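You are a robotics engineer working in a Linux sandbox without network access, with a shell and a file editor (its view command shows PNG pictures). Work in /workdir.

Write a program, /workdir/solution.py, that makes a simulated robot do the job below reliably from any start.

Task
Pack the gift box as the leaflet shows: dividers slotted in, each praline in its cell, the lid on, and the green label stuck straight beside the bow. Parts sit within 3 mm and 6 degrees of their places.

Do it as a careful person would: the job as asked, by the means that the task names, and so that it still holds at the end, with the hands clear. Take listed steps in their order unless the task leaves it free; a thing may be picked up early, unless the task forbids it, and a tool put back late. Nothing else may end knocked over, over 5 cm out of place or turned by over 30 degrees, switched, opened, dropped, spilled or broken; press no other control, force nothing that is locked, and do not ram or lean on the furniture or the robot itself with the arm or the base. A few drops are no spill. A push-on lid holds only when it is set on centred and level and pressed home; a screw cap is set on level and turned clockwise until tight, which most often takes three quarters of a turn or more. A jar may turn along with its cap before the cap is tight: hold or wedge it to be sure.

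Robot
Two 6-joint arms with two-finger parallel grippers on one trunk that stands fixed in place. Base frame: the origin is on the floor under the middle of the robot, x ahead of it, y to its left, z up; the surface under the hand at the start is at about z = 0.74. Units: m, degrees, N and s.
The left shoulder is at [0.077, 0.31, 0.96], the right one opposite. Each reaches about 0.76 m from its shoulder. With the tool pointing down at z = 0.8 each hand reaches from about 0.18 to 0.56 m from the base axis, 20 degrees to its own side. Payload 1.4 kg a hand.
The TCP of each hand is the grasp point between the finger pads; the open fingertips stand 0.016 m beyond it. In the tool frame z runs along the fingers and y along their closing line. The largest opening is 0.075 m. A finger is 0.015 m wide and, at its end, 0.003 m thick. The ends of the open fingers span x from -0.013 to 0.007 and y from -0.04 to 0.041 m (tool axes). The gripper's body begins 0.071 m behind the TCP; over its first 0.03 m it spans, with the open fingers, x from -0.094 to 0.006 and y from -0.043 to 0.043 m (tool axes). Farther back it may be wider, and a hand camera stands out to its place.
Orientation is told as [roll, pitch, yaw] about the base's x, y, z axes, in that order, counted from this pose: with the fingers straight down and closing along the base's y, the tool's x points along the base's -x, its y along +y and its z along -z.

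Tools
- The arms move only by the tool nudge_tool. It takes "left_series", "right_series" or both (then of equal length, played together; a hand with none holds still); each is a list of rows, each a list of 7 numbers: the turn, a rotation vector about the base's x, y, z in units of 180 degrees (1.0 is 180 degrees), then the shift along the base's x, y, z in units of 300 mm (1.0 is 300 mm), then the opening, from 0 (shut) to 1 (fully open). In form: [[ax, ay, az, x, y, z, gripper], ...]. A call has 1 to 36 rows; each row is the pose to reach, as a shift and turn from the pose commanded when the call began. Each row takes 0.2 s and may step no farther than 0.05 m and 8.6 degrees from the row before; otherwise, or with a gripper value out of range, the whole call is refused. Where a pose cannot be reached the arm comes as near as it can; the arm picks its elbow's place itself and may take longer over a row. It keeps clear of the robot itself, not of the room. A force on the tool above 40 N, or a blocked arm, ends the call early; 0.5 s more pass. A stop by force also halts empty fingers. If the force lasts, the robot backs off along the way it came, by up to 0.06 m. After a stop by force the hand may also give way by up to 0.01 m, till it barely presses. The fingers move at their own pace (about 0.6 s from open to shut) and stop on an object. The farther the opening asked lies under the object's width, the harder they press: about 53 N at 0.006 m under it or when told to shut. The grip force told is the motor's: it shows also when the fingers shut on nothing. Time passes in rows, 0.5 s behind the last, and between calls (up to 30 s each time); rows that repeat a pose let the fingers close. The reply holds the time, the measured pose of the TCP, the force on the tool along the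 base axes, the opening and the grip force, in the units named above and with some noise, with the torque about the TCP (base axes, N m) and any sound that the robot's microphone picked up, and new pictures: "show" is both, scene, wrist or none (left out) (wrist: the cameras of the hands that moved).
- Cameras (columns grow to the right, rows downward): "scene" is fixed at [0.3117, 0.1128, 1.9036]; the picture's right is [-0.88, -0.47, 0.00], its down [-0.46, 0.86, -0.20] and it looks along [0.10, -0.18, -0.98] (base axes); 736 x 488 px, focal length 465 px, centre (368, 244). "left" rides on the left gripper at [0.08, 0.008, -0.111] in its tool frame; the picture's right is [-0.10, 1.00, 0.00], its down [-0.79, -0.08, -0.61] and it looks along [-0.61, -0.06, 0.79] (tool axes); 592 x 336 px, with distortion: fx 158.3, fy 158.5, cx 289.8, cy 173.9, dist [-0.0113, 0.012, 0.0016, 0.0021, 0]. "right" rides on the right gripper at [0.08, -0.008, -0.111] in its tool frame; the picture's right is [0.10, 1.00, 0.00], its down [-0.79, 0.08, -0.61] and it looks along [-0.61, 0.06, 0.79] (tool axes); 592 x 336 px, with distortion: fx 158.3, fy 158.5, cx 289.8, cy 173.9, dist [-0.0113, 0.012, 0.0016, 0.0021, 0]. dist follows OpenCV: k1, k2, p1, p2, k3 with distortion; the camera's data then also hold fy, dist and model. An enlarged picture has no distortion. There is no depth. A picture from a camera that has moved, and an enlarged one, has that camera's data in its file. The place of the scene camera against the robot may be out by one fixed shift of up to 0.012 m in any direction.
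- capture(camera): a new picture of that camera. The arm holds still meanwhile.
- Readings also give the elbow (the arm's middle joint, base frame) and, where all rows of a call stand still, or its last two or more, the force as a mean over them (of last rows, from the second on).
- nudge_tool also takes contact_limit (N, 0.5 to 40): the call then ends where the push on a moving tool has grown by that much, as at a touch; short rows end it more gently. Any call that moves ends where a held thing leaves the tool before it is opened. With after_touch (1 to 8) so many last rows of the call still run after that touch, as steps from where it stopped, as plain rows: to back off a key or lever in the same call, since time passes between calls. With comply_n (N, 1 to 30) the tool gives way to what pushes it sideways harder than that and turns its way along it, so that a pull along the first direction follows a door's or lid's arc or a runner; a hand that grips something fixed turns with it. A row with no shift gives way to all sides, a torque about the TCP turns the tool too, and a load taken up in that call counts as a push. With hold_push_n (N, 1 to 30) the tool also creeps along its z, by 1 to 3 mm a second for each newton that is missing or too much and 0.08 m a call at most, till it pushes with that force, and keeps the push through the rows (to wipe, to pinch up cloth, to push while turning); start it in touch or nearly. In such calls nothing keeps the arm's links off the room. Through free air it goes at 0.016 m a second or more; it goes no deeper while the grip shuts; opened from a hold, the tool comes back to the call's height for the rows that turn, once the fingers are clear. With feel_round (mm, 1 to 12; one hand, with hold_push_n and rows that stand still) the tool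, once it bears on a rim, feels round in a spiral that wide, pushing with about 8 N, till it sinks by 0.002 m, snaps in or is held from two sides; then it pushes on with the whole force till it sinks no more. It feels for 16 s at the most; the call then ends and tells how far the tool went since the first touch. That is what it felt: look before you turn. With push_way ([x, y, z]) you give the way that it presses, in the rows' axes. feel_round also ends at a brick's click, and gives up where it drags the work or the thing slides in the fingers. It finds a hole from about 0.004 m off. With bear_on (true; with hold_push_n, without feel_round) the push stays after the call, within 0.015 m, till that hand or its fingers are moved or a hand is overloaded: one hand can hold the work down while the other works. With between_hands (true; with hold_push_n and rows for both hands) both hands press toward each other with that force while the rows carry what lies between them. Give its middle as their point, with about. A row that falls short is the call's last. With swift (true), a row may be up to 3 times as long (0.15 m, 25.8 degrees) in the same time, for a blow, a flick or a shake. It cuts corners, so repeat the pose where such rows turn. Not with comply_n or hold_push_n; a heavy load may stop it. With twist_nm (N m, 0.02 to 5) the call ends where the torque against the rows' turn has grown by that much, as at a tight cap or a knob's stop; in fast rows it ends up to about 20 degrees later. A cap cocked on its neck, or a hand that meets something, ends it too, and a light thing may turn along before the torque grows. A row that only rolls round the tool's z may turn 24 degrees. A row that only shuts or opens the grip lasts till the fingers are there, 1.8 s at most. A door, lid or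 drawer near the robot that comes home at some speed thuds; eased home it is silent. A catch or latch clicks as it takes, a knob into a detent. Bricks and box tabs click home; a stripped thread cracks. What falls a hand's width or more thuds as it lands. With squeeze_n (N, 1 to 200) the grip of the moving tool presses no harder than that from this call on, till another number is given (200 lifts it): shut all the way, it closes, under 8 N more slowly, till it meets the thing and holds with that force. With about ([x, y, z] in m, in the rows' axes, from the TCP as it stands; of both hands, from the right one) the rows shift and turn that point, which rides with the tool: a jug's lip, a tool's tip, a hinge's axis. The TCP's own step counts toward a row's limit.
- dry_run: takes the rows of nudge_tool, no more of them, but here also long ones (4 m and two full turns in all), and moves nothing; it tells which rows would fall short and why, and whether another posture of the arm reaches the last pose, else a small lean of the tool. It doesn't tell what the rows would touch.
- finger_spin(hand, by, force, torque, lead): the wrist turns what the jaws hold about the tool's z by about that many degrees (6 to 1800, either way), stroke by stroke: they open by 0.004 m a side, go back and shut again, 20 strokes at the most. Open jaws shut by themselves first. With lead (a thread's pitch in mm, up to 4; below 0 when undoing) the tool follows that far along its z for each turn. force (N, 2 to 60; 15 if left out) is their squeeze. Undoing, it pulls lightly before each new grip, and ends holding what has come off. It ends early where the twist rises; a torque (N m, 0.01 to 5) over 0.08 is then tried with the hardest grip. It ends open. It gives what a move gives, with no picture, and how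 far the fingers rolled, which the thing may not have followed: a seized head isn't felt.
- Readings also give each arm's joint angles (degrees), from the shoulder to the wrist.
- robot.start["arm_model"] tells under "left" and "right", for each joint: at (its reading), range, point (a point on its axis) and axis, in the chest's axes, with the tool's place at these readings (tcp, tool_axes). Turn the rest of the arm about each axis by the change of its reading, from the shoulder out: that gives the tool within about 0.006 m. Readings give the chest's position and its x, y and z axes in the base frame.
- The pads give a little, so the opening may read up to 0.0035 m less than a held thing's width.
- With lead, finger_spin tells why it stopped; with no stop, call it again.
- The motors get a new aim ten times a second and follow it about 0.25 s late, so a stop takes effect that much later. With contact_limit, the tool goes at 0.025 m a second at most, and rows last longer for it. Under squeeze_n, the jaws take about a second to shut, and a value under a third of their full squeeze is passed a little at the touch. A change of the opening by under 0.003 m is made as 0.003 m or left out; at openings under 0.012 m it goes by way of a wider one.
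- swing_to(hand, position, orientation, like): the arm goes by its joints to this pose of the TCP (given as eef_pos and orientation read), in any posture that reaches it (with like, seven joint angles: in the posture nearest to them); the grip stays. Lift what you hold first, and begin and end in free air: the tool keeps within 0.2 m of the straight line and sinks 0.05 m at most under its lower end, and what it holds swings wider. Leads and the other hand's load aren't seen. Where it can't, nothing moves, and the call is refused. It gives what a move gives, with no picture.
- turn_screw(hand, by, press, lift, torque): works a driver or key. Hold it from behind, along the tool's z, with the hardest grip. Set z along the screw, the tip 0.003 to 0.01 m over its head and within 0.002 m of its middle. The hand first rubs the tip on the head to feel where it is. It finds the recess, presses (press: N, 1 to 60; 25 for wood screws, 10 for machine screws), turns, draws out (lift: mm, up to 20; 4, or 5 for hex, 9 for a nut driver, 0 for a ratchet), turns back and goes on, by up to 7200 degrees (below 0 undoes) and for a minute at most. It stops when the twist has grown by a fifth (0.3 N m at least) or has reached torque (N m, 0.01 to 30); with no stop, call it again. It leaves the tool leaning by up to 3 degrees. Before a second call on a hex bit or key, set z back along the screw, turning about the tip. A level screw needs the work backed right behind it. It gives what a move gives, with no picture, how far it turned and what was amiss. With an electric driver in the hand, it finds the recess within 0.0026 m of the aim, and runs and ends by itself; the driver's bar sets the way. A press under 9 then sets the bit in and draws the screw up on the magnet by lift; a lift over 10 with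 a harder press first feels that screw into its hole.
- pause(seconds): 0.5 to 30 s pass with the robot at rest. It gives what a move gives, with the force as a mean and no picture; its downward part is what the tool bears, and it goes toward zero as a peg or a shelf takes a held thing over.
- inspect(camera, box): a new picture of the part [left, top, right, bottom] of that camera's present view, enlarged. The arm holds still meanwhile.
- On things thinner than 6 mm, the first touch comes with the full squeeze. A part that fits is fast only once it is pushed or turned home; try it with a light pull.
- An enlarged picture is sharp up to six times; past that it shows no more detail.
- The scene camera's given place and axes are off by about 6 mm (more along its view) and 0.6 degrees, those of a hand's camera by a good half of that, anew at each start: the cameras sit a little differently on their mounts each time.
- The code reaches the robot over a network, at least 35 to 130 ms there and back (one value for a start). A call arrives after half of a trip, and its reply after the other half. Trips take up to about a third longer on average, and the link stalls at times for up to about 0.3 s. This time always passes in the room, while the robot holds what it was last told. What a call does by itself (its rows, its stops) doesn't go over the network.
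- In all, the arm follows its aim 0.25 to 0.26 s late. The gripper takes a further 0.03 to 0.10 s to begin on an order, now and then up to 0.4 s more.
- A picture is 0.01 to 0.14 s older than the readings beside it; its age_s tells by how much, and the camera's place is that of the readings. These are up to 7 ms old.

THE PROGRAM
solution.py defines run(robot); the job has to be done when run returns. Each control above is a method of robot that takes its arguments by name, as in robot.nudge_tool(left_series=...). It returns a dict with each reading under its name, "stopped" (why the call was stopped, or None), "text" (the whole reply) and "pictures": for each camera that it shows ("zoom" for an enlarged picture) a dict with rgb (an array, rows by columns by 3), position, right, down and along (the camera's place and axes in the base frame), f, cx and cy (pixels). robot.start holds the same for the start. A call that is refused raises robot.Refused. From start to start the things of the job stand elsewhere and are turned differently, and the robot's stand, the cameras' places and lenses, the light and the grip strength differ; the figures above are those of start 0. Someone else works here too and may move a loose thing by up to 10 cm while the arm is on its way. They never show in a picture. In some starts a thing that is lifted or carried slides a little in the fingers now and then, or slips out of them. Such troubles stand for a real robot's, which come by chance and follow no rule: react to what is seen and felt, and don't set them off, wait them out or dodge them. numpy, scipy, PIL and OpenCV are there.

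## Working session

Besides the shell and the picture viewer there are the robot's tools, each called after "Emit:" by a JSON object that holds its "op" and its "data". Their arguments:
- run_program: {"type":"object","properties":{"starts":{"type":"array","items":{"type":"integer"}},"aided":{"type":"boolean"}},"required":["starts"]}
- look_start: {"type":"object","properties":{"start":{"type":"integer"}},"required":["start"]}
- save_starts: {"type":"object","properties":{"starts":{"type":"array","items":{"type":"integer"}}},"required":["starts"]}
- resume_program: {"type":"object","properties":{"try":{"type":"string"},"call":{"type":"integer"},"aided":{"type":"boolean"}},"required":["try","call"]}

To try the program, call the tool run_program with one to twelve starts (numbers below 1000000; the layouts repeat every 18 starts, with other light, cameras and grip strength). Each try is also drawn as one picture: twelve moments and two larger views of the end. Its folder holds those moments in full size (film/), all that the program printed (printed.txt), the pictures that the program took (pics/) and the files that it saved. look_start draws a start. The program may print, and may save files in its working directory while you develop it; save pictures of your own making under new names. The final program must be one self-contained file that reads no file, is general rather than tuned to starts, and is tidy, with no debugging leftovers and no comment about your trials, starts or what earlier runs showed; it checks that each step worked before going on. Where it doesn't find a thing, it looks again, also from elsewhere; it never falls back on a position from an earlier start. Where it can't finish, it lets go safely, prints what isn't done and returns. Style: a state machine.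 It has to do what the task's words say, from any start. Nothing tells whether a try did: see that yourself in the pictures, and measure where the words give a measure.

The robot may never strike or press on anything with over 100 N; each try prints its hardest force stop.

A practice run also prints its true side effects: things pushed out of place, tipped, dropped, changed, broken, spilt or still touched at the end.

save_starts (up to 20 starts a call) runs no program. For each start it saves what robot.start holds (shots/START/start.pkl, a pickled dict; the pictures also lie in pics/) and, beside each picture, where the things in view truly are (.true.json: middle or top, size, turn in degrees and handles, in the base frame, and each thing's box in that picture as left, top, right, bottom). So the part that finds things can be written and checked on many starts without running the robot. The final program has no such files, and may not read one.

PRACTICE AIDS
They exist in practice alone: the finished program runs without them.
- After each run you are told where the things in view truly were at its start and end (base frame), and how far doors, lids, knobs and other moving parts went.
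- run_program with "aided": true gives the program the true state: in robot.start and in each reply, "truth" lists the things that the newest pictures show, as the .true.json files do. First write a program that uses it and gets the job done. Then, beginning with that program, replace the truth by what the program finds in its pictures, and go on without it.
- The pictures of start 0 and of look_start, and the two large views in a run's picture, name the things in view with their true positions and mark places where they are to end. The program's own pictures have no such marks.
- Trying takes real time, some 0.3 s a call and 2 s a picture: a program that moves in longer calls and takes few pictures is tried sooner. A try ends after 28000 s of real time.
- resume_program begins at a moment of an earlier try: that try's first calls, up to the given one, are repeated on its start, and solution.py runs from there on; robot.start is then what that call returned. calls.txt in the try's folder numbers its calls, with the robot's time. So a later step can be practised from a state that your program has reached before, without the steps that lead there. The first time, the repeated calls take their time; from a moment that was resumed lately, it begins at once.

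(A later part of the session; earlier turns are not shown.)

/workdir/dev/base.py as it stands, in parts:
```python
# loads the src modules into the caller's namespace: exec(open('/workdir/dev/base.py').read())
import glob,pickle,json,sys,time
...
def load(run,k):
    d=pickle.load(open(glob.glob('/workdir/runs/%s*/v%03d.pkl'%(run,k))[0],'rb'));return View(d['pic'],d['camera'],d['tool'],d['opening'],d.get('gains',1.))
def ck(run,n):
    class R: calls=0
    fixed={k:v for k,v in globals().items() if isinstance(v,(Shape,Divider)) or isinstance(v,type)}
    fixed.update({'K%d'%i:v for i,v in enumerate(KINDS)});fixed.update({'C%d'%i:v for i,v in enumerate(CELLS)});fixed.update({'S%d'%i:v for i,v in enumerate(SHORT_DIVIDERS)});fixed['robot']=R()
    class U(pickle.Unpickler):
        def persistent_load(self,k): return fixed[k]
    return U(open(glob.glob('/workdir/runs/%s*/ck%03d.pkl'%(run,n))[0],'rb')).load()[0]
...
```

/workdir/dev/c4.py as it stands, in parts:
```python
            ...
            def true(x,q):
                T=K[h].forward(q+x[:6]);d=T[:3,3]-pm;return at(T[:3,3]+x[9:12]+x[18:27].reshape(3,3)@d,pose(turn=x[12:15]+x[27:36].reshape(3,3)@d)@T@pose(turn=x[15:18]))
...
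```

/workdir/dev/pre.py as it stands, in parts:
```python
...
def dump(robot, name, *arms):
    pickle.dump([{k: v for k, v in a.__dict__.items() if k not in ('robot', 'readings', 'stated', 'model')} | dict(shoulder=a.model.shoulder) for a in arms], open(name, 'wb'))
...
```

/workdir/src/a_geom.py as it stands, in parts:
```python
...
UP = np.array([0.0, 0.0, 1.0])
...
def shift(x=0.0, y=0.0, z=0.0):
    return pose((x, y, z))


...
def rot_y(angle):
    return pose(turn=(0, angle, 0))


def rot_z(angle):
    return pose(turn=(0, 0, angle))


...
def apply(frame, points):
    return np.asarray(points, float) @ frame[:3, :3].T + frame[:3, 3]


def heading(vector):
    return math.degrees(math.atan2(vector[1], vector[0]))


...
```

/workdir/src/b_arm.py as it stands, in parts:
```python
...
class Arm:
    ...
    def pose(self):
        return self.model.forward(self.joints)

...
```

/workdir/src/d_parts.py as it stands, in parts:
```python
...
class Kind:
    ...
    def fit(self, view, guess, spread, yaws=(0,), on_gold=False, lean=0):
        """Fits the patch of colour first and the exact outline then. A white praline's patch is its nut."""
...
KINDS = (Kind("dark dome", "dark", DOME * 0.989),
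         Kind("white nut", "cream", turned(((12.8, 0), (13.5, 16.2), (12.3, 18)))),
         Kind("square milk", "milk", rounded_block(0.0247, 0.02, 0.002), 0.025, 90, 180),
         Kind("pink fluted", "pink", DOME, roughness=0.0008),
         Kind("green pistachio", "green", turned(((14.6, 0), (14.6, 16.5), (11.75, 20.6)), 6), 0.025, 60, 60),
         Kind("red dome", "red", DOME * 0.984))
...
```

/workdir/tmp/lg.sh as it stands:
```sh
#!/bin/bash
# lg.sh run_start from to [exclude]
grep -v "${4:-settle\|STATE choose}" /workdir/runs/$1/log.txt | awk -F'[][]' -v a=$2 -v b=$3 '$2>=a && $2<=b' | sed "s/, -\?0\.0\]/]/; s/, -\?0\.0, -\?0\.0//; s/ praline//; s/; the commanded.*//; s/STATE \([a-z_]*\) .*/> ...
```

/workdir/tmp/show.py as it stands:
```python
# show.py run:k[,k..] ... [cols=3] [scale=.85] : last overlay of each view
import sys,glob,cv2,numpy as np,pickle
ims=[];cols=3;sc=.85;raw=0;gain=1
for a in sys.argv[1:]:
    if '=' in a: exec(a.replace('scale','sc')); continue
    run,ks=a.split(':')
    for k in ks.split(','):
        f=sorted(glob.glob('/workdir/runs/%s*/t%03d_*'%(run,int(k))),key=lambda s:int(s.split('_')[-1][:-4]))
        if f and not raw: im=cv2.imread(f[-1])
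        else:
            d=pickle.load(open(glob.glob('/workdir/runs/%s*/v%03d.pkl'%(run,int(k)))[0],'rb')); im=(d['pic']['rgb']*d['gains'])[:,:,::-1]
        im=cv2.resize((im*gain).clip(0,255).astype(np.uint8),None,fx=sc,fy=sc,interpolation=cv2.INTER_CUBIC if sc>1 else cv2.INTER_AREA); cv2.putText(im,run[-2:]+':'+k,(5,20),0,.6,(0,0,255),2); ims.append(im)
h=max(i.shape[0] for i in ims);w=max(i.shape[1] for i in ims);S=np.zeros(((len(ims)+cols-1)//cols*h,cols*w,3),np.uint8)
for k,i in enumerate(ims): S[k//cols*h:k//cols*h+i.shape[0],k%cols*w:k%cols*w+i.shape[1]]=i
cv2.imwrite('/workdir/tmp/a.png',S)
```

View /workdir/tmp/a.png

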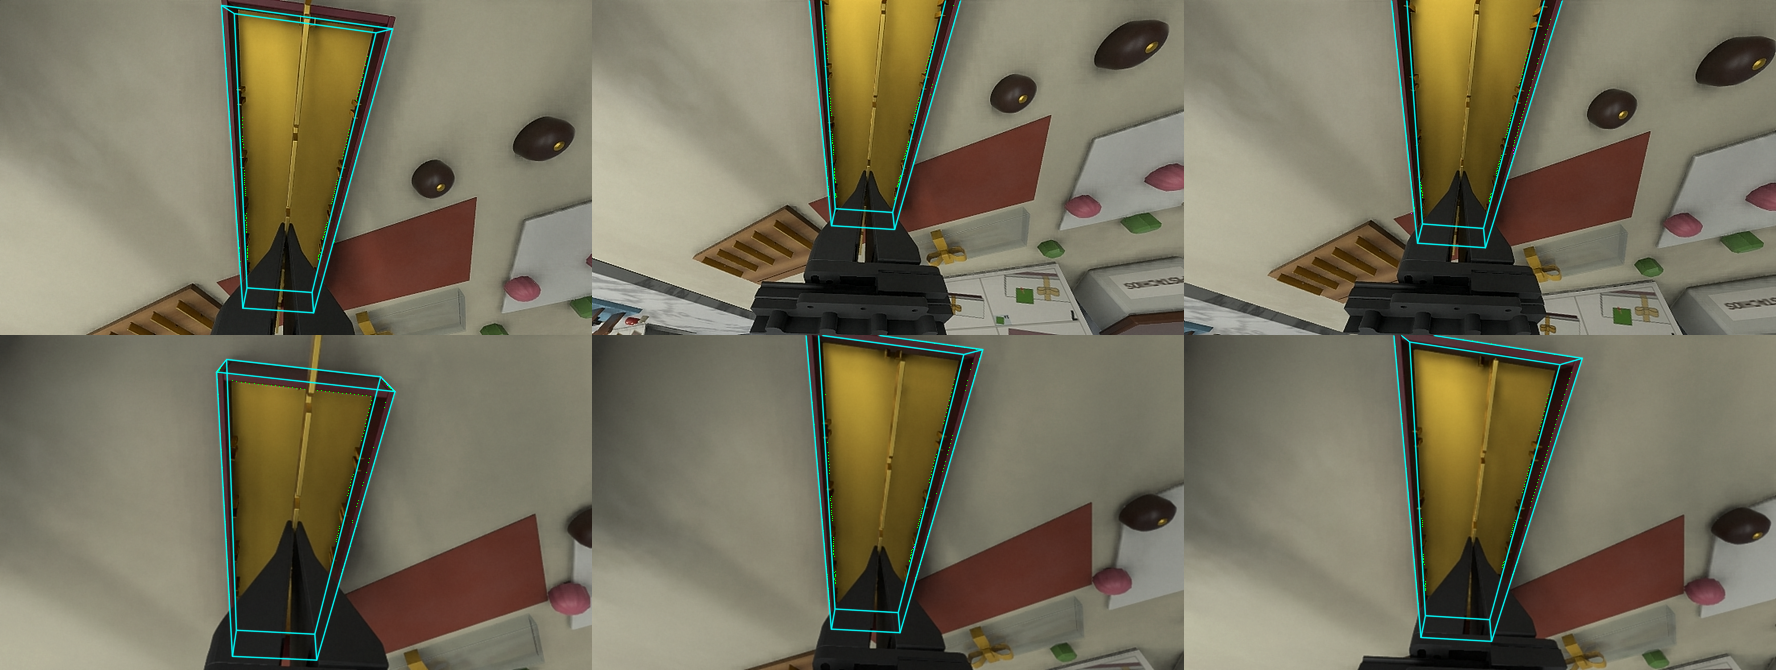

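```bash
cd /workdir; export W=125; X="settle\|STATE choose\|measure box\|recover"; tmp/lg.sh 035_start90 498 530 "$X"; echo; tmp/lg.sh 035_start90 612 660 "$X"; echo; tmp/lg.sh 035_start106 556 612 "$X"; echo; tmp/lg.sh 035_start93 434 460 "$X"
```

```text
[499] opened 0.0227 0.0437
[500] >take_praline
[503] red dome 1 0.99 [313.9, 26.4, 739.4, -0.2, 0.2, -30.5]
[503] take right packing_grip 0.04 [-0.0, -3.1, 29.0, -119.3, 119.3, 15.7]
[506] pinch 0.0228
[506] >place_praline
[507] STOPPED stopped in row 14 (right hand): the held thing left the tool
[507] TEXT stopped in row 14 (right hand): the held thing left the tool
[507] SETBACK stopped in row 14 (right hand): the held thing left the tool
[510] >search_praline
[512] recognise box 0.74 0.45 [351.4, -165.9, 742.9, 0.3, 0.3, 149.6]
[513] stray red dome 0.91 [97.1, 19.4, 1.7, 4.7, 0.7, -149.6] 5
[513] stray red dome 0.92 [-99.8, -17.2, 4.9, -6.9, 1.1, -149.5] 6
[513] >check_praline
[515] recognise box 0.72 0.46 [351.0, -164.8, 742.6, 0.2, 1.5, 150.0]
[516] check red dome 1.00 [-1.4, 2.5, 0.1] 
[516] >centre_praline
[518] recognise box 1.05 0.52 [350.3, -162.0, 739.9, 0.1, 0.0, 149.6]
[524] pinch 0.0219
[524] in cell [-0.3, 0.9, 1.1, 0.2, 0.0, -0.1]

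[613] >take_praline
[616] green pistachio 1 0.54 [651.5, 3.1, 745.2, 0.1, 0.4, -6.6]
[616] take right fetch_grip 2.91 [-8.0, -4.6, 21.9, -33.9, 126.4, 15.8]
[621] STOPPED stopped in row 1 (right hand): the held thing left the tool
[621] TEXT stopped in row 1 (right hand): the held thing left the tool
[621] SETBACK stopped in row 1 (right hand): the held thing left the tool
[624] >take_praline
[626] green pistachio 2 0.58 [665.5, 4.6, 743.6, 0.2, 0.1, 35.5]
[628] green pistachio 1 0.59 [666.6, 5.9, 743.5, 0.4, 0.0, 51.5]
[630] green pistachio 1 0.59 [669.2, 5.5, 742.6, 0.2, -0.6, 100.3]
[632] green pistachio 1 0.54 [669.7, 4.2, 742.6, 0.4, 0.0, 111.2]
[632] take right fetch_grip 3.23 [0.0, 9.2, 21.9, 97.5, 97.5, -45.5]
[637] pinch 0.0256
[637] >stage_praline
[637] stage [310.0, 30.0, 740.0, 143.5]
[638] STOPPED stopped in row 19 (right hand): the held thing left the tool
[638] TEXT stopped in row 19 (right hand): the held thing left the tool
[638] SETBACK stopped in row 19 (right hand): the held thing left the tool
[641] >search_praline
[643] recognise box 0.70 0.46 [351.3, -165.4, 743.1, 0.3, 0.3, 149.8]
[644] stray green pistachio 0.85 [59.0, 20.8, -0.9, 1.8, 0.9, -116.3] 4
[647] >take_praline
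[649] green pistachio 1 0.81 [412.6, 48.7, 737.1, 0.4, -0.0, 18.7]
[651] green pistachio 1 0.86 [412.3, 48.0, 736.8, -0.7, 0.0, 77.8]
[653] green pistachio 1 0.93 [411.9, 47.7, 737.1, -0.5, -0.4, 77.7]
[653] take left fetch_grip 0.15 [0.0, 3.1, 24.0, 119.3, 119.3, -15.7]
[658] pinch 0.024
[658] >stage_praline
[658] stage [310.0, 30.0, 740.0, 44.4]

[557] pink fluted 1 0.84 [541.8, 76.0, 749.3]
[559] pink fluted 1 0.83 [539.2, 76.7, 751.2]
[559] take left fetch_grip 0.14 [-3.7, 1.7, 24.1, 34.3, 156.6, -6.0]
[564] pinch 0.0
[564] SETBACK the fingers missed the
[567] >take_praline
[569] pink fluted 1 0.86 [548.5, 68.4, 744.0, 0.2, -0.1]
[571] pink fluted 1 0.81 [549.1, 65.8, 742.9, 0.2, -0.1]
[571] take left fetch_grip 0.11 [-2.8, 1.3, 24.0, 35.4, 161.5, -4.7]
[576] pinch 0.0258
[576] >stage_praline
[576] stage [310.0, 30.0, 740.0, -21.9]
[577] STOPPED stopped in row 4 (left hand): the held thing left the tool
[577] TEXT stopped in row 4 (left hand): the held thing left the tool
[577] SETBACK stopped in row 4 (left hand): the held thing left the tool
[580] >search_praline
[583] recognise box 0.78 0.46 [350.3, -159.5, 741.3, 0.6, 0.1, 150.3]
[584] stray pink fluted 0.94 [19.0, 19.3, 4.8, 0.6, 0.7, -150.2] 3
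[587] >take_praline
[589] pink fluted 1 0.86 [552.7, 64.4, 739.7, 0.3, -0.1]
[589] take left fetch_grip 0.15 [-3.7, 1.7, 24.1, 34.6, 156.6, -6.1]
[594] pinch 0.0262
[594] >stage_praline
[594] stage [310.0, 30.0, 740.0, -21.8]
[595] STOPPED stopped in row 4 (left hand): the held thing left the tool
[595] TEXT stopped in row 4 (left hand): the held thing left the tool
[595] SETBACK stopped in row 4 (left hand): the held thing left the tool
[598] >search_praline
[601] recognise box 0.84 0.47 [350.3, -159.6, 741.7, 1.0, 0.2, 150.2]
[602] stray pink fluted 0.98 [19.1, 19.2, 4.6, -0.1, 1.4, -150.2] 3
[605] >take_praline
[607] pink fluted 1 0.88 [552.2, 63.8, 739.6, 0.3, -0.1]
[607] take left fetch_grip 0.16 [-3.7, 1.7, 24.1, 34.8, 156.5, -6.1]
[612] pinch 0.0258
[612] >stage_praline
[612] stage [310.0, 30.0, 740.0, -21.5]

[435] green pistachio 2 0.61 [639.6, 85.7, 736.2, -0.5, 0.4, 10.0]
[435] take left fetch_grip 0.65 [-6.0, 3.4, 23.5, 37.7, 140.8, -11.9]
[440] pinch 0.0256
[440] >stage_praline
[440] stage [310.0, 30.0, 740.0, -15.4]
[442] STOPPED stopped in row 6 (left hand): the held thing left the tool
[442] TEXT stopped in row 6 (left hand): the held thing left the tool
[442] SETBACK stopped in row 6 (left hand): the held thing left the tool
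[444] >stage_praline
[444] stage [310.0, 30.0, 740.0, -15.4]
[447] opened 0.0238 0.0436
[448] >take_praline
[451] green pistachio 1 0.81 [307.4, 33.9, 741.5, 0.4, 0.3, -16.0]
[451] take right packing_grip 0.26 [-2.7, -1.6, 29.0, -42.8, 159.8, 5.6]
[454] pinch 0.0238
[454] >place_praline
[457] in hand 0.59 [0.3, 0.9, -0.1, -0.9, 0.0, -1.1]
```

```bash
cd /workdir; python3 tmp/show.py 035_start106:557,559,571,589,607 035_start90:602,611,616,626,632 035_start93:435 035_start97:609 cols=4 scale=.66; X="settle\|STATE choose\|measure box\|recover"; tmp/lg.sh 035_start106 612 630 "$X"; tmp/lg.sh 035_start106 559 564 "STATE";  tmp/lg.sh 035_start106 571 576 "STATE"
```

```text
[612] pinch 0.0258
[612] >stage_praline
[612] stage [310.0, 30.0, 740.0, -21.5]
[615] opened 0.0241 0.0441
[616] >take_praline
[619] pink fluted 1 0.99 [311.2, 29.8, 739.8, 0.1, 0.1, -21.7]
[619] take right packing_grip 0.00 [-0.8, -3.0, 29.0, -102.0, 132.9, 13.4]
[621] pinch 0.0233
[621] >place_praline
[624] in hand 1.00 [-0.1, 0.3, -0.1, -0.3, -0.0]
[626] release [0.0, 0.2, 3.9, 0.1, -0.1, -0.2] 
[627] opened 0.0233 0.0283
[628] >check_praline
[630] recognise box 0.73 0.53 [350.2, -158.4, 741.9, 1.0, 0.4, 150.4]
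[559] pink fluted 1 0.83 [539.2, 76.7, 751.2]
[559] take left fetch_grip 0.14 [-3.7, 1.7, 24.1, 34.3, 156.6, -6.0]
[560]   settle [-0.98  1.27 -4.58] [0.18 0.22 0.08]
[561]   settle [-1.38  1.28 -4.48] [0.22 0.31 0.08]
[562]   settle [-0.65  0.86 -2.18] [0.01 0.08 0.05]
[564] pinch 0.0
[564] SETBACK the fingers missed the
[571] pink fluted 1 0.81 [549.1, 65.8, 742.9, 0.2, -0.1]
[571] take left fetch_grip 0.11 [-2.8, 1.3, 24.0, 35.4, 161.5, -4.7]
[572]   settle [-2.45 -1.17 -4.12] [ 0.09  0.28 -0.05]
[573]   settle [ 0.36 -1.73  3.99] [-0.17 -0.48 -0.12]
[574]   settle [ 2.67 -1.66  5.27] [-0.3  -0.75 -0.02]
[576] pinch 0.0258
[576] stage [310.0, 30.0, 740.0, -21.9]
```

View /workdir/tmp/a.png

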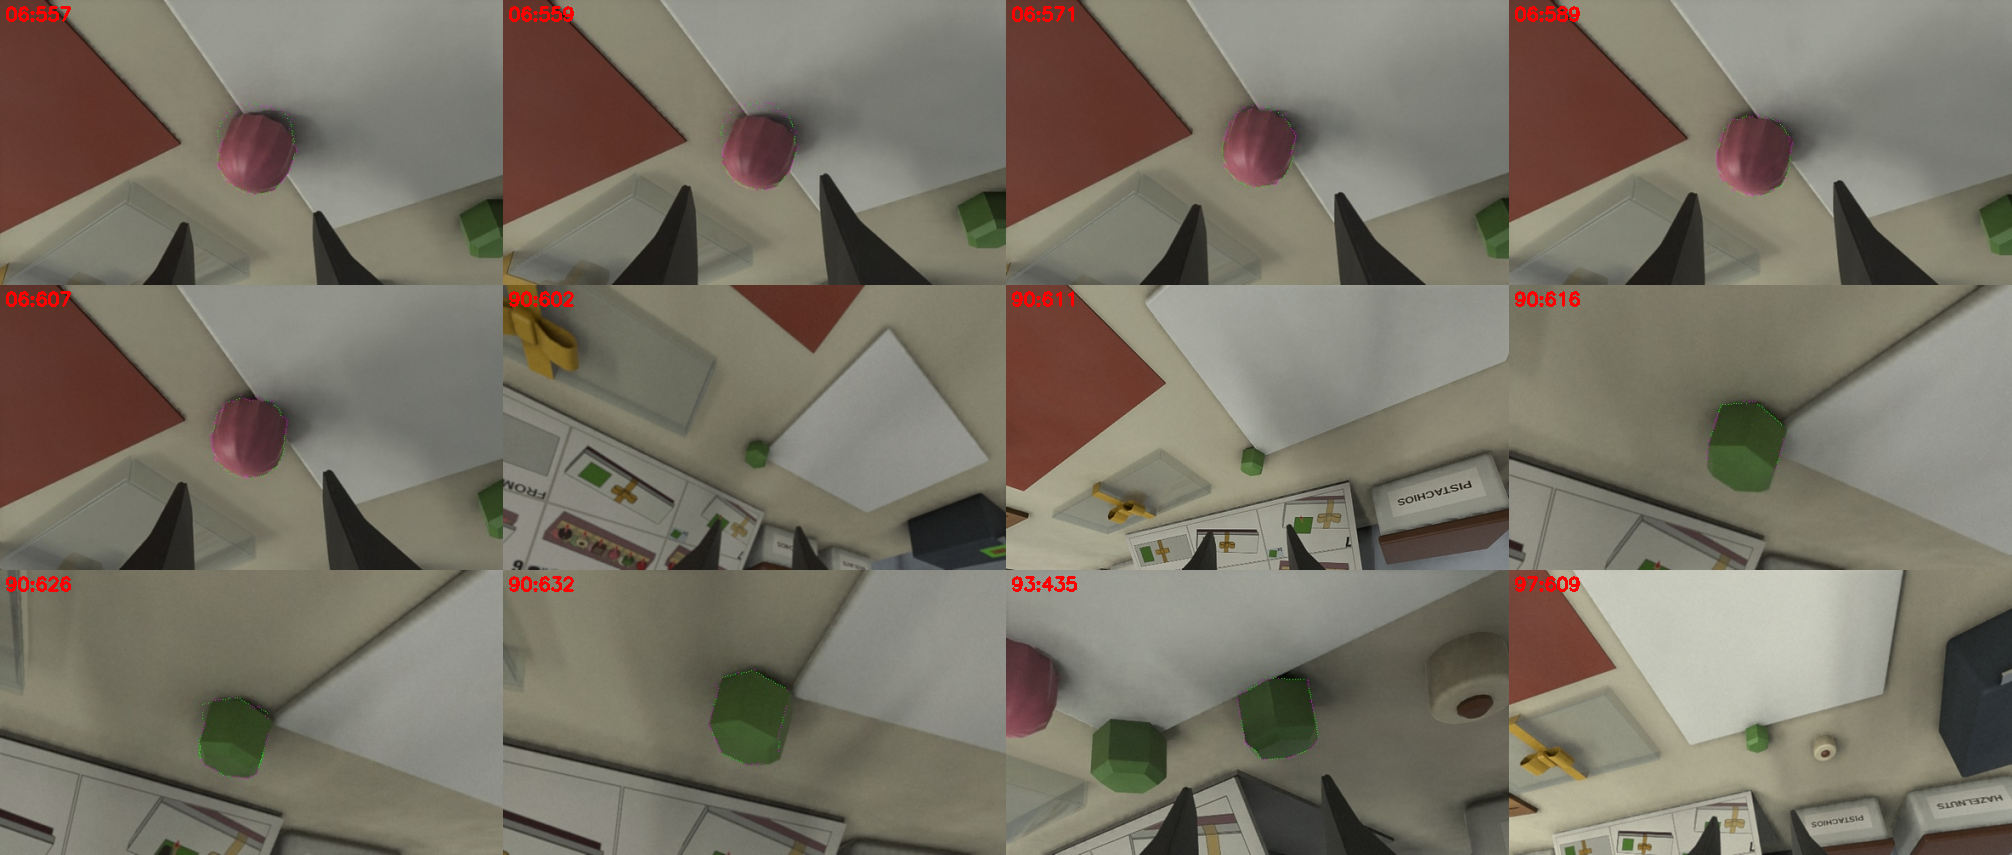

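```bash
cd /workdir; python3 - <<'E'
import json,glob
for s in range(18):
    seen={}
    for f in glob.glob('shots/%d/pics/*.true.json'%s):
        for t in json.load(open(f)):
            if 'praline' in t['name'] and 'box' not in t['name']: seen[tuple(t['centre'])]=t
    print(s,len(seen),[(t['name'][:5],t.get('tilt'),t['centre'][:2]) for t in seen.values() if (t.get('tilt') or 0)>2])
print(t)
E
```

```text
Traceback (most recent call last):
  File "<stdin>", line 6, in <module>
TypeError: string indices must be integers, not 'str'
```

```bash
cd /workdir; python3 - <<'E'
import json,glob,pickle
T={}
for s in range(18):
    seen={}
    for f in glob.glob('shots/%d/pics/*.true.json'%s):
        J=json.load(open(f)); J=J if isinstance(J,list) else [v for v in J.values() if isinstance(v,list)][0]
        for t in J:
            if 'praline' in t['name'] and 'box' not in t['name']: seen[tuple(t['centre'])]=t
    T[s]=list(seen.values())
    print(s,len(seen),[(t['name'][:5],t.get('tilt'),t['centre'][:2]) for t in seen.values() if (t.get('tilt') or 0)>2])
print(t); pickle.dump(T,open('tmp/truth_pralines.pkl','wb'))
E
```

```text
0 9 []
1 9 []
2 9 []
3 9 [('green', 12, [0.64, 0.085])]
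4 9 []
5 9 [('dark ', 23, [0.441, 0.136]), ('pink ', 16, [0.533, 0.051])]
6 9 [('white', 14, [0.641, 0.244]), ('green', 13, [0.641, 0.123])]
7 9 [('green', 15, [0.645, 0.197])]
8 9 []
9 9 []
10 9 [('dark ', 21, [0.468, 0.091])]
11 9 [('dark ', 3, [0.41, -0.063])]
12 9 [('dark ', 18, [0.378, 0.061]), ('white', 16, [0.511, 0.269]), ('squar', 20, [0.334, 0.29]), ('pink ', 17, [0.435, 0.073])]
13 9 []
14 9 [('dark ', 13, [0.452, 0.206])]
15 9 [('dark ', 20, [0.489, 0.065]), ('pink ', 12, [0.547, 0.057])]
16 9 [('white', 18, [0.634, 0.258]), ('pink ', 24, [0.553, 0.067])]
17 9 [('dark ', 21, [0.466, 0.017])]
{'name': 'green pistachio praline', 'centre': [0.611, 0.037, 0.755], 'size': [0.025, 0.029, 0.02], 'yaw': -94.0, 'tilt': 0, 'foot_top_z': [0.745, 0.765], 'box': [279, 207, 288, 218]}
```

```bash
cd /workdir; cat > tmp/closeviews.py <<'E'
# collects first close views of unmoved pralines: (run,k,kind index,logged pose,share,truth)
exec(open('/workdir/dev/base.py').read())
import re,os
T=pickle.load(open('/workdir/tmp/truth_pralines.pkl','rb')); out=[]
for d in sorted(glob.glob('/workdir/runs/03[0235]_start*')):
    run=os.path.basename(d); s=int(run.split('start')[1])%18; L=open(d+'/log.txt').read(); touched=set(); last=None
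    for l in L.splitlines():
        m=re.match(r'\[(\d+)\] praline (\w+) \w+ \d+ ([\d.]+) (\[.*\])',l)
        if m:
            p=eval(m.group(4)); ki=[k.name.split()[0] for k in KINDS].index(m.group(2))
            c=[t for t in T[s] if t['name'].startswith(m.group(2)) and norm(np.array(t['centre'][:2])*1e3-p[:2])<22]
            last=tuple(c[0]['centre']) if c else None
            if c and last not in touched and os.path.exists(d+'/v%03d.pkl'%int(m.group(1))): out.append((run,int(m.group(1)),ki,p,float(m.group(3)),c[0]))
        if re.match(r'\[\d+\] (take |raked)',l) and last: touched.add(last)
pickle.dump(out,open('/workdir/tmp/closeviews.pkl','wb')); print(len(out),sum(o[5]['tilt']>5 for o in out))
for ki in range(6):
    u=[o for o in out if o[2]==ki and o[5]['tilt']<5]; t=[o for o in out if o[2]==ki and o[5]['tilt']>=5]
    f=lambda q:np.percentile([o[4] for o in q],[0,10,50,90]).round(2) if q else ''
    g=lambda q:np.percentile([o[3][2]-o[5]['foot_top_z'][0]*1e3 for o in q],[0,10,50,90,100]).round(1) if q else ''
    print(KINDS[ki].name,len(u),f(u),g(u),'| tilted',len(t),f(t),g(t))
E
python3 tmp/closeviews.py
```

```text
354 75
dark dome 104 [0.88 0.91 0.97 1.  ] [-4.9 -3.3 -1.8 -0.9  0.4] | tilted 31 [0.55 0.73 0.78 0.81] [-1.1  1.2  2.3  3.1  4.9]
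white nut 41 [0.7  0.75 0.82 0.93] [-8.9 -7.5 -5.  -2.7 -1.4] | tilted 14 [0.32 0.35 0.4  0.52] [-10.   -5.6   1.8   9.6  12. ]
square milk 66 [0.   0.86 0.98 1.  ] [-20.5  -4.1  -2.    0.4   0.8] | tilted 14 [0.4  0.42 0.48 0.77] [-11.5  -6.2   3.4   6.    8.9]
pink fluted 37 [0.   0.66 0.97 1.  ] [-6.  -5.5 -3.8 -2.2 -0.8] | tilted 4 [0.82 0.82 0.84 0.85] [-2.9 -1.1  7.2 12.6 13.2]
green pistachio 31 [0.76 0.84 0.95 0.97] [-9.1 -7.2 -4.2 -2.5 -1.5] | tilted 12 [0.48 0.49 0.52 0.61] [-8.2 -6.1 -1.6 -0.2  0.3]
red dome 0   | tilted 0  
```

```bash
cd /workdir; cat > tmp/tilt1.py <<'E'
exec(open('/workdir/dev/base.py').read())
O=pickle.load(open('/workdir/tmp/closeviews.pkl','rb'))
def tilt(T): return np.degrees(np.arccos(T[2,2]))
seen=set()
for run,k,ki,p,sh,t in O:
    key=(run,tuple(t['centre']))
    if t['tilt']<5 or key in seen: continue
    seen.add(key); kind=KINDS[ki]; v=load(run,k); t0=time.time()
    P=np.array(p[:3])/1e3; ray=P+UP*.011-v.camera[:3,3]; P=P+ray*(.741-P[2])/ray[2]
    yaws=np.arange(0,kind.flats or 1,15); ys=15 if kind.flats else .1
    a=kind.fit(v,pose(P,UP*p[5]),(.015,.015,.008,15,15,ys),yaws)
    fs=[kind.fit(v,pose(P+UP*.011)@rot_z(d)@rot_y(18)@rot_z(p[5]-d)@shift(z=-.011),(.015,.015,.008,6,6,ys),yaws) for d in range(0,360,60)]
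    b=max(fs,key=lambda f:f.share); ex=t['centre'][2]*1e3
    s=lambda f:'%.2f t%2.0f d%4.0f z%5.1f'%(f.share,tilt(f.pose),heading(f.pose[:3,2]),apply(f.pose,(0,0,t['size'][2]/2 if 0 else .0105))[2]*1e3-ex)
    print(run[-3:],k,kind.name[:5],'t%d'%t['tilt'],'old %.2f z%5.1f'%(sh,p[2]+10.5-ex),'| free',s(a),'| multi',s(b),'| %.1fs'%(time.time()-t0))
E
python3 tmp/tilt1.py
```

```text
t32 330 dark  t13 old 0.73 z -5.5 | free 0.91 t10 d-152 z -5.3 | multi 0.93 t16 d-174 z -4.5 | 0.6s
t41 271 dark  t23 old 0.81 z -5.0 | free 0.81 t 3 d  78 z -5.1 | multi 0.84 t18 d 179 z -4.1 | 0.6s
t64 462 dark  t21 old 0.79 z -1.8 | free 0.84 t 8 d -66 z -2.0 | multi 0.81 t14 d -13 z -1.5 | 0.6s
t66 255 squar t20 old 0.48 z  2.6 | free 0.85 t19 d 114 z  1.8 | multi 0.85 t19 d 114 z  1.8 | 2.1s
t66 378 white t16 old 0.42 z  0.4 | free 0.87 t21 d   8 z  0.4 | multi 0.87 t21 d   8 z  0.4 | 0.7s
t68 485 dark  t13 old 0.82 z -5.6 | free 0.89 t10 d-162 z -5.1 | multi 0.89 t10 d-134 z -4.9 | 0.6s
102 223 squar t20 old 0.45 z  0.4 | free 0.80 t19 d 116 z  0.8 | multi 0.94 t20 d 125 z  1.7 | 2.1s
102 351 white t16 old 0.47 z -1.0 | free 0.85 t20 d   9 z -0.3 | multi 0.86 t20 d   9 z -0.3 | 0.7s
102 521 dark  t18 old 0.61 z -1.0 | free 0.95 t16 d -87 z -0.9 | multi 0.97 t18 d -82 z -1.1 | 0.6s
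102 555 pink  t17 old 0.82 z -1.4 | free 0.97 t 9 d-138 z -0.5 | multi 0.94 t20 d -73 z  0.5 | 0.7s
105 489 dark  t20 old 0.55 z -3.6 | free 0.86 t14 d-127 z -3.1 | multi 0.94 t23 d -84 z -4.8 | 0.6s
105 630 pink  t12 old 0.86 z -5.4 | free 0.97 t17 d -66 z -4.0 | multi 0.98 t19 d -65 z -3.4 | 0.6s
106 557 pink  t24 old 0.84 z  4.8 | free 0.85 t16 d-160 z -1.0 | multi 0.92 t24 d -76 z -3.4 | 0.6s
106 634 white t18 old 0.51 z -0.7 | free 0.79 t23 d  -4 z -2.2 | multi 0.79 t23 d  -4 z -2.1 | 0.6s
107 448 dark  t21 old 0.71 z -1.6 | free 0.72 t 4 d -53 z -2.3 | multi 0.87 t22 d 174 z -1.4 | 0.6s
t93 435 green t12 old 0.61 z -6.3 | free 0.94 t13 d  -3 z -4.0 | multi 0.94 t13 d  -3 z -4.0 | 1.3s
t95 317 dark  t23 old 0.76 z -5.3 | free 0.74 t 1 d -26 z -5.3 | multi 0.84 t22 d-178 z -3.1 | 0.6s
t96 474 white t14 old 0.52 z -5.1 | free 0.75 t19 d  -5 z -6.6 | multi 0.75 t19 d  -5 z -6.6 | 0.7s
t96 501 green t13 old 0.53 z -5.0 | free 0.94 t13 d  -4 z -6.7 | multi 0.95 t13 d  -4 z -6.5 | 1.2s
t97 607 green t15 old 0.49 z -3.2 | free 0.83 t13 d   2 z -4.6 | multi 0.83 t13 d   2 z -4.6 | 1.2s
```

```bash
cd /workdir; grep -c "held thing left" runs/0{29,30,32,33}*/log.txt | tr '\n' ' '; echo; grep -n "squeeze\|SQUEEZE" runs/022_start21/solution.py | head -4; cat runs/022*/printed.txt | head; python3 - <<'E'
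exec(open('/workdir/dev/base.py').read())
import re,os
for run in ('035_start90','035_start96','035_start107','035_start98'):
    L=open('/workdir/runs/%s/log.txt'%run).read(); o=[]
    for n in re.findall(r'\[(\d+)\] STATE place_praline',L)[:6]:
        r=ck(run,int(n)).right.readings; o.append((r['right_finger_force'],r['right_opening']))
    print(run,o)
E
X="settle\|STATE choose\|measure box\|recover\|recogn\|TEXT stop\|STOPPED\|>\|STATE"; tmp/lg.sh 035_start93 535 645 "$X"; echo;  tmp/lg.sh 035_start96 296 325 "$X"
```

```text
runs/029_start13/log.txt:0 runs/029_start22/log.txt:0 runs/030_start32/log.txt:3 runs/030_start40/log.txt:0 runs/032_start41/log.txt:0 runs/032_start47/log.txt:0 runs/032_start56/log.txt:0 runs/032_start76/log.txt:0 runs/033_start59/log.txt:0 runs/033_start60/log.txt:0 runs/033_start63/log.txt:0 runs/033_start64/log.txt:0 runs/033_start66/log.txt:0 runs/033_start68/log.txt:0 runs/033_start70/log.txt:0 runs/033_start74/log.txt:0 
303:        self.open_to(0, squeeze_n=force)
1144:DIVIDER_GRIP, CELL_GRIP, PRALINE_SQUEEZE = 0.0085, 0.011, 4
1401:        pinch(arm, praline.kind.width, "praline", PRALINE_SQUEEZE)
035_start90 [(6.1, 0.0238), (5.3, 0.0228), (4.8, 0.023), (4.2, 0.0229), (4.9, 0.0259), (6.4, 0.0236)]
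035_start96 [(4.6, 0.0234), (3.5, 0.0232), (3.8, 0.0226), (5.1, 0.0226), (3.4, 0.0261), (4.6, 0.0238)]
035_start107 [(3.9, 0.0242), (2.9, 0.0231), (4.2, 0.023), (10.4, 0.0227), (2.4, 0.026), (5.4, 0.0239)]
035_start98 [(4.5, 0.0242), (3.9, 0.0229), (4.8, 0.0229), (4.9, 0.0229), (2.7, 0.0263), (6.9, 0.0237)]
[542] pinch 0.0187
[542] in cell [-0.1, -1.2, 4.4, -0.1, -0.1]
[549] opened 0.0187 0.0227
[553] check red dome 0.50 [3.2, -0.8, 0.0] 
[562] pinch 0.0191
[562] in cell [1.7, -0.5, 4.0, 0.3, -0.4]
[569] opened 0.0155 0.0194
[573] check red dome 0.54 [4.0, -2.6, 0.0] 
[583] pinch 0.0194
[583] in cell [-0.2, -2.2, 3.6, 0.1, -0.4]
[590] opened 0.0202 0.0241
[594] check red dome 0.59 [2.5, -1.2, 0.0] 
[603] pinch 0.0148
[603] in cell [1.9, 0.7, 3.9, 0.6, -0.6, -0.1]
[610] opened 0.0144 0.0184
[614] check red dome 0.64 [4.0, -2.3, 0.0] 
[614] SETBACK the red dome does not stay in the middle of its cell
[619] check red dome 0.59 [4.1, -2.3, 0.0] 
[629] pinch 0.0176
[629] in cell [1.8, -0.3, 4.3, 0.1, -0.3]
[636] opened 0.0173 0.0212
[640] check red dome 0.11 [1.4, -0.4, 0.0] 
[640] SETBACK the red dome is not in its cell
[645] stray red dome 0.77 [98.2, 20.0, 1.4, 4.9, 1.8, -150.2] 5
[645] stray red dome 0.81 [-92.6, -22.2, 2.9, -4.0, 0.4, -150.2] 6

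[297] in hand 0.84 [0.3, -0.3, -0.1, -1.0, 0.0]
[304] release [2.8, 0.6, 4.2, -0.1, -0.2, 0.1] 
[305] opened 0.0232 0.0282
[309] check dark dome 0.75 [-2.3, -2.5, 0.1] 
[318] pinch 0.0196
[318] in cell [-0.7, 0.3, 3.4, 0.1, -0.1, -0.1]
[319] SETBACK stopped in row 4 (right hand): the held thing left the tool
[325] check dark dome 0.82 [-0.1, -4.1, -0.0] 
```

```bash
cd /workdir; wc -l src/*.py; ls runs | tail -20
```

```text
    98 src/a_geom.py
   232 src/b_arm.py
   237 src/c_vision.py
   269 src/d_parts.py
    54 src/e_calib.py
   103 src/f_room.py
   250 src/g_cell.py
   778 src/h_job.py
  2021 total
033_start66
033_start68
033_start70
033_start74
034_start59
034_start60
034_start66
034_start74
035_start102
035_start105
035_start106
035_start107
035_start90
035_start91
035_start93
035_start95
035_start96
035_start97
035_start98
035_start99
```

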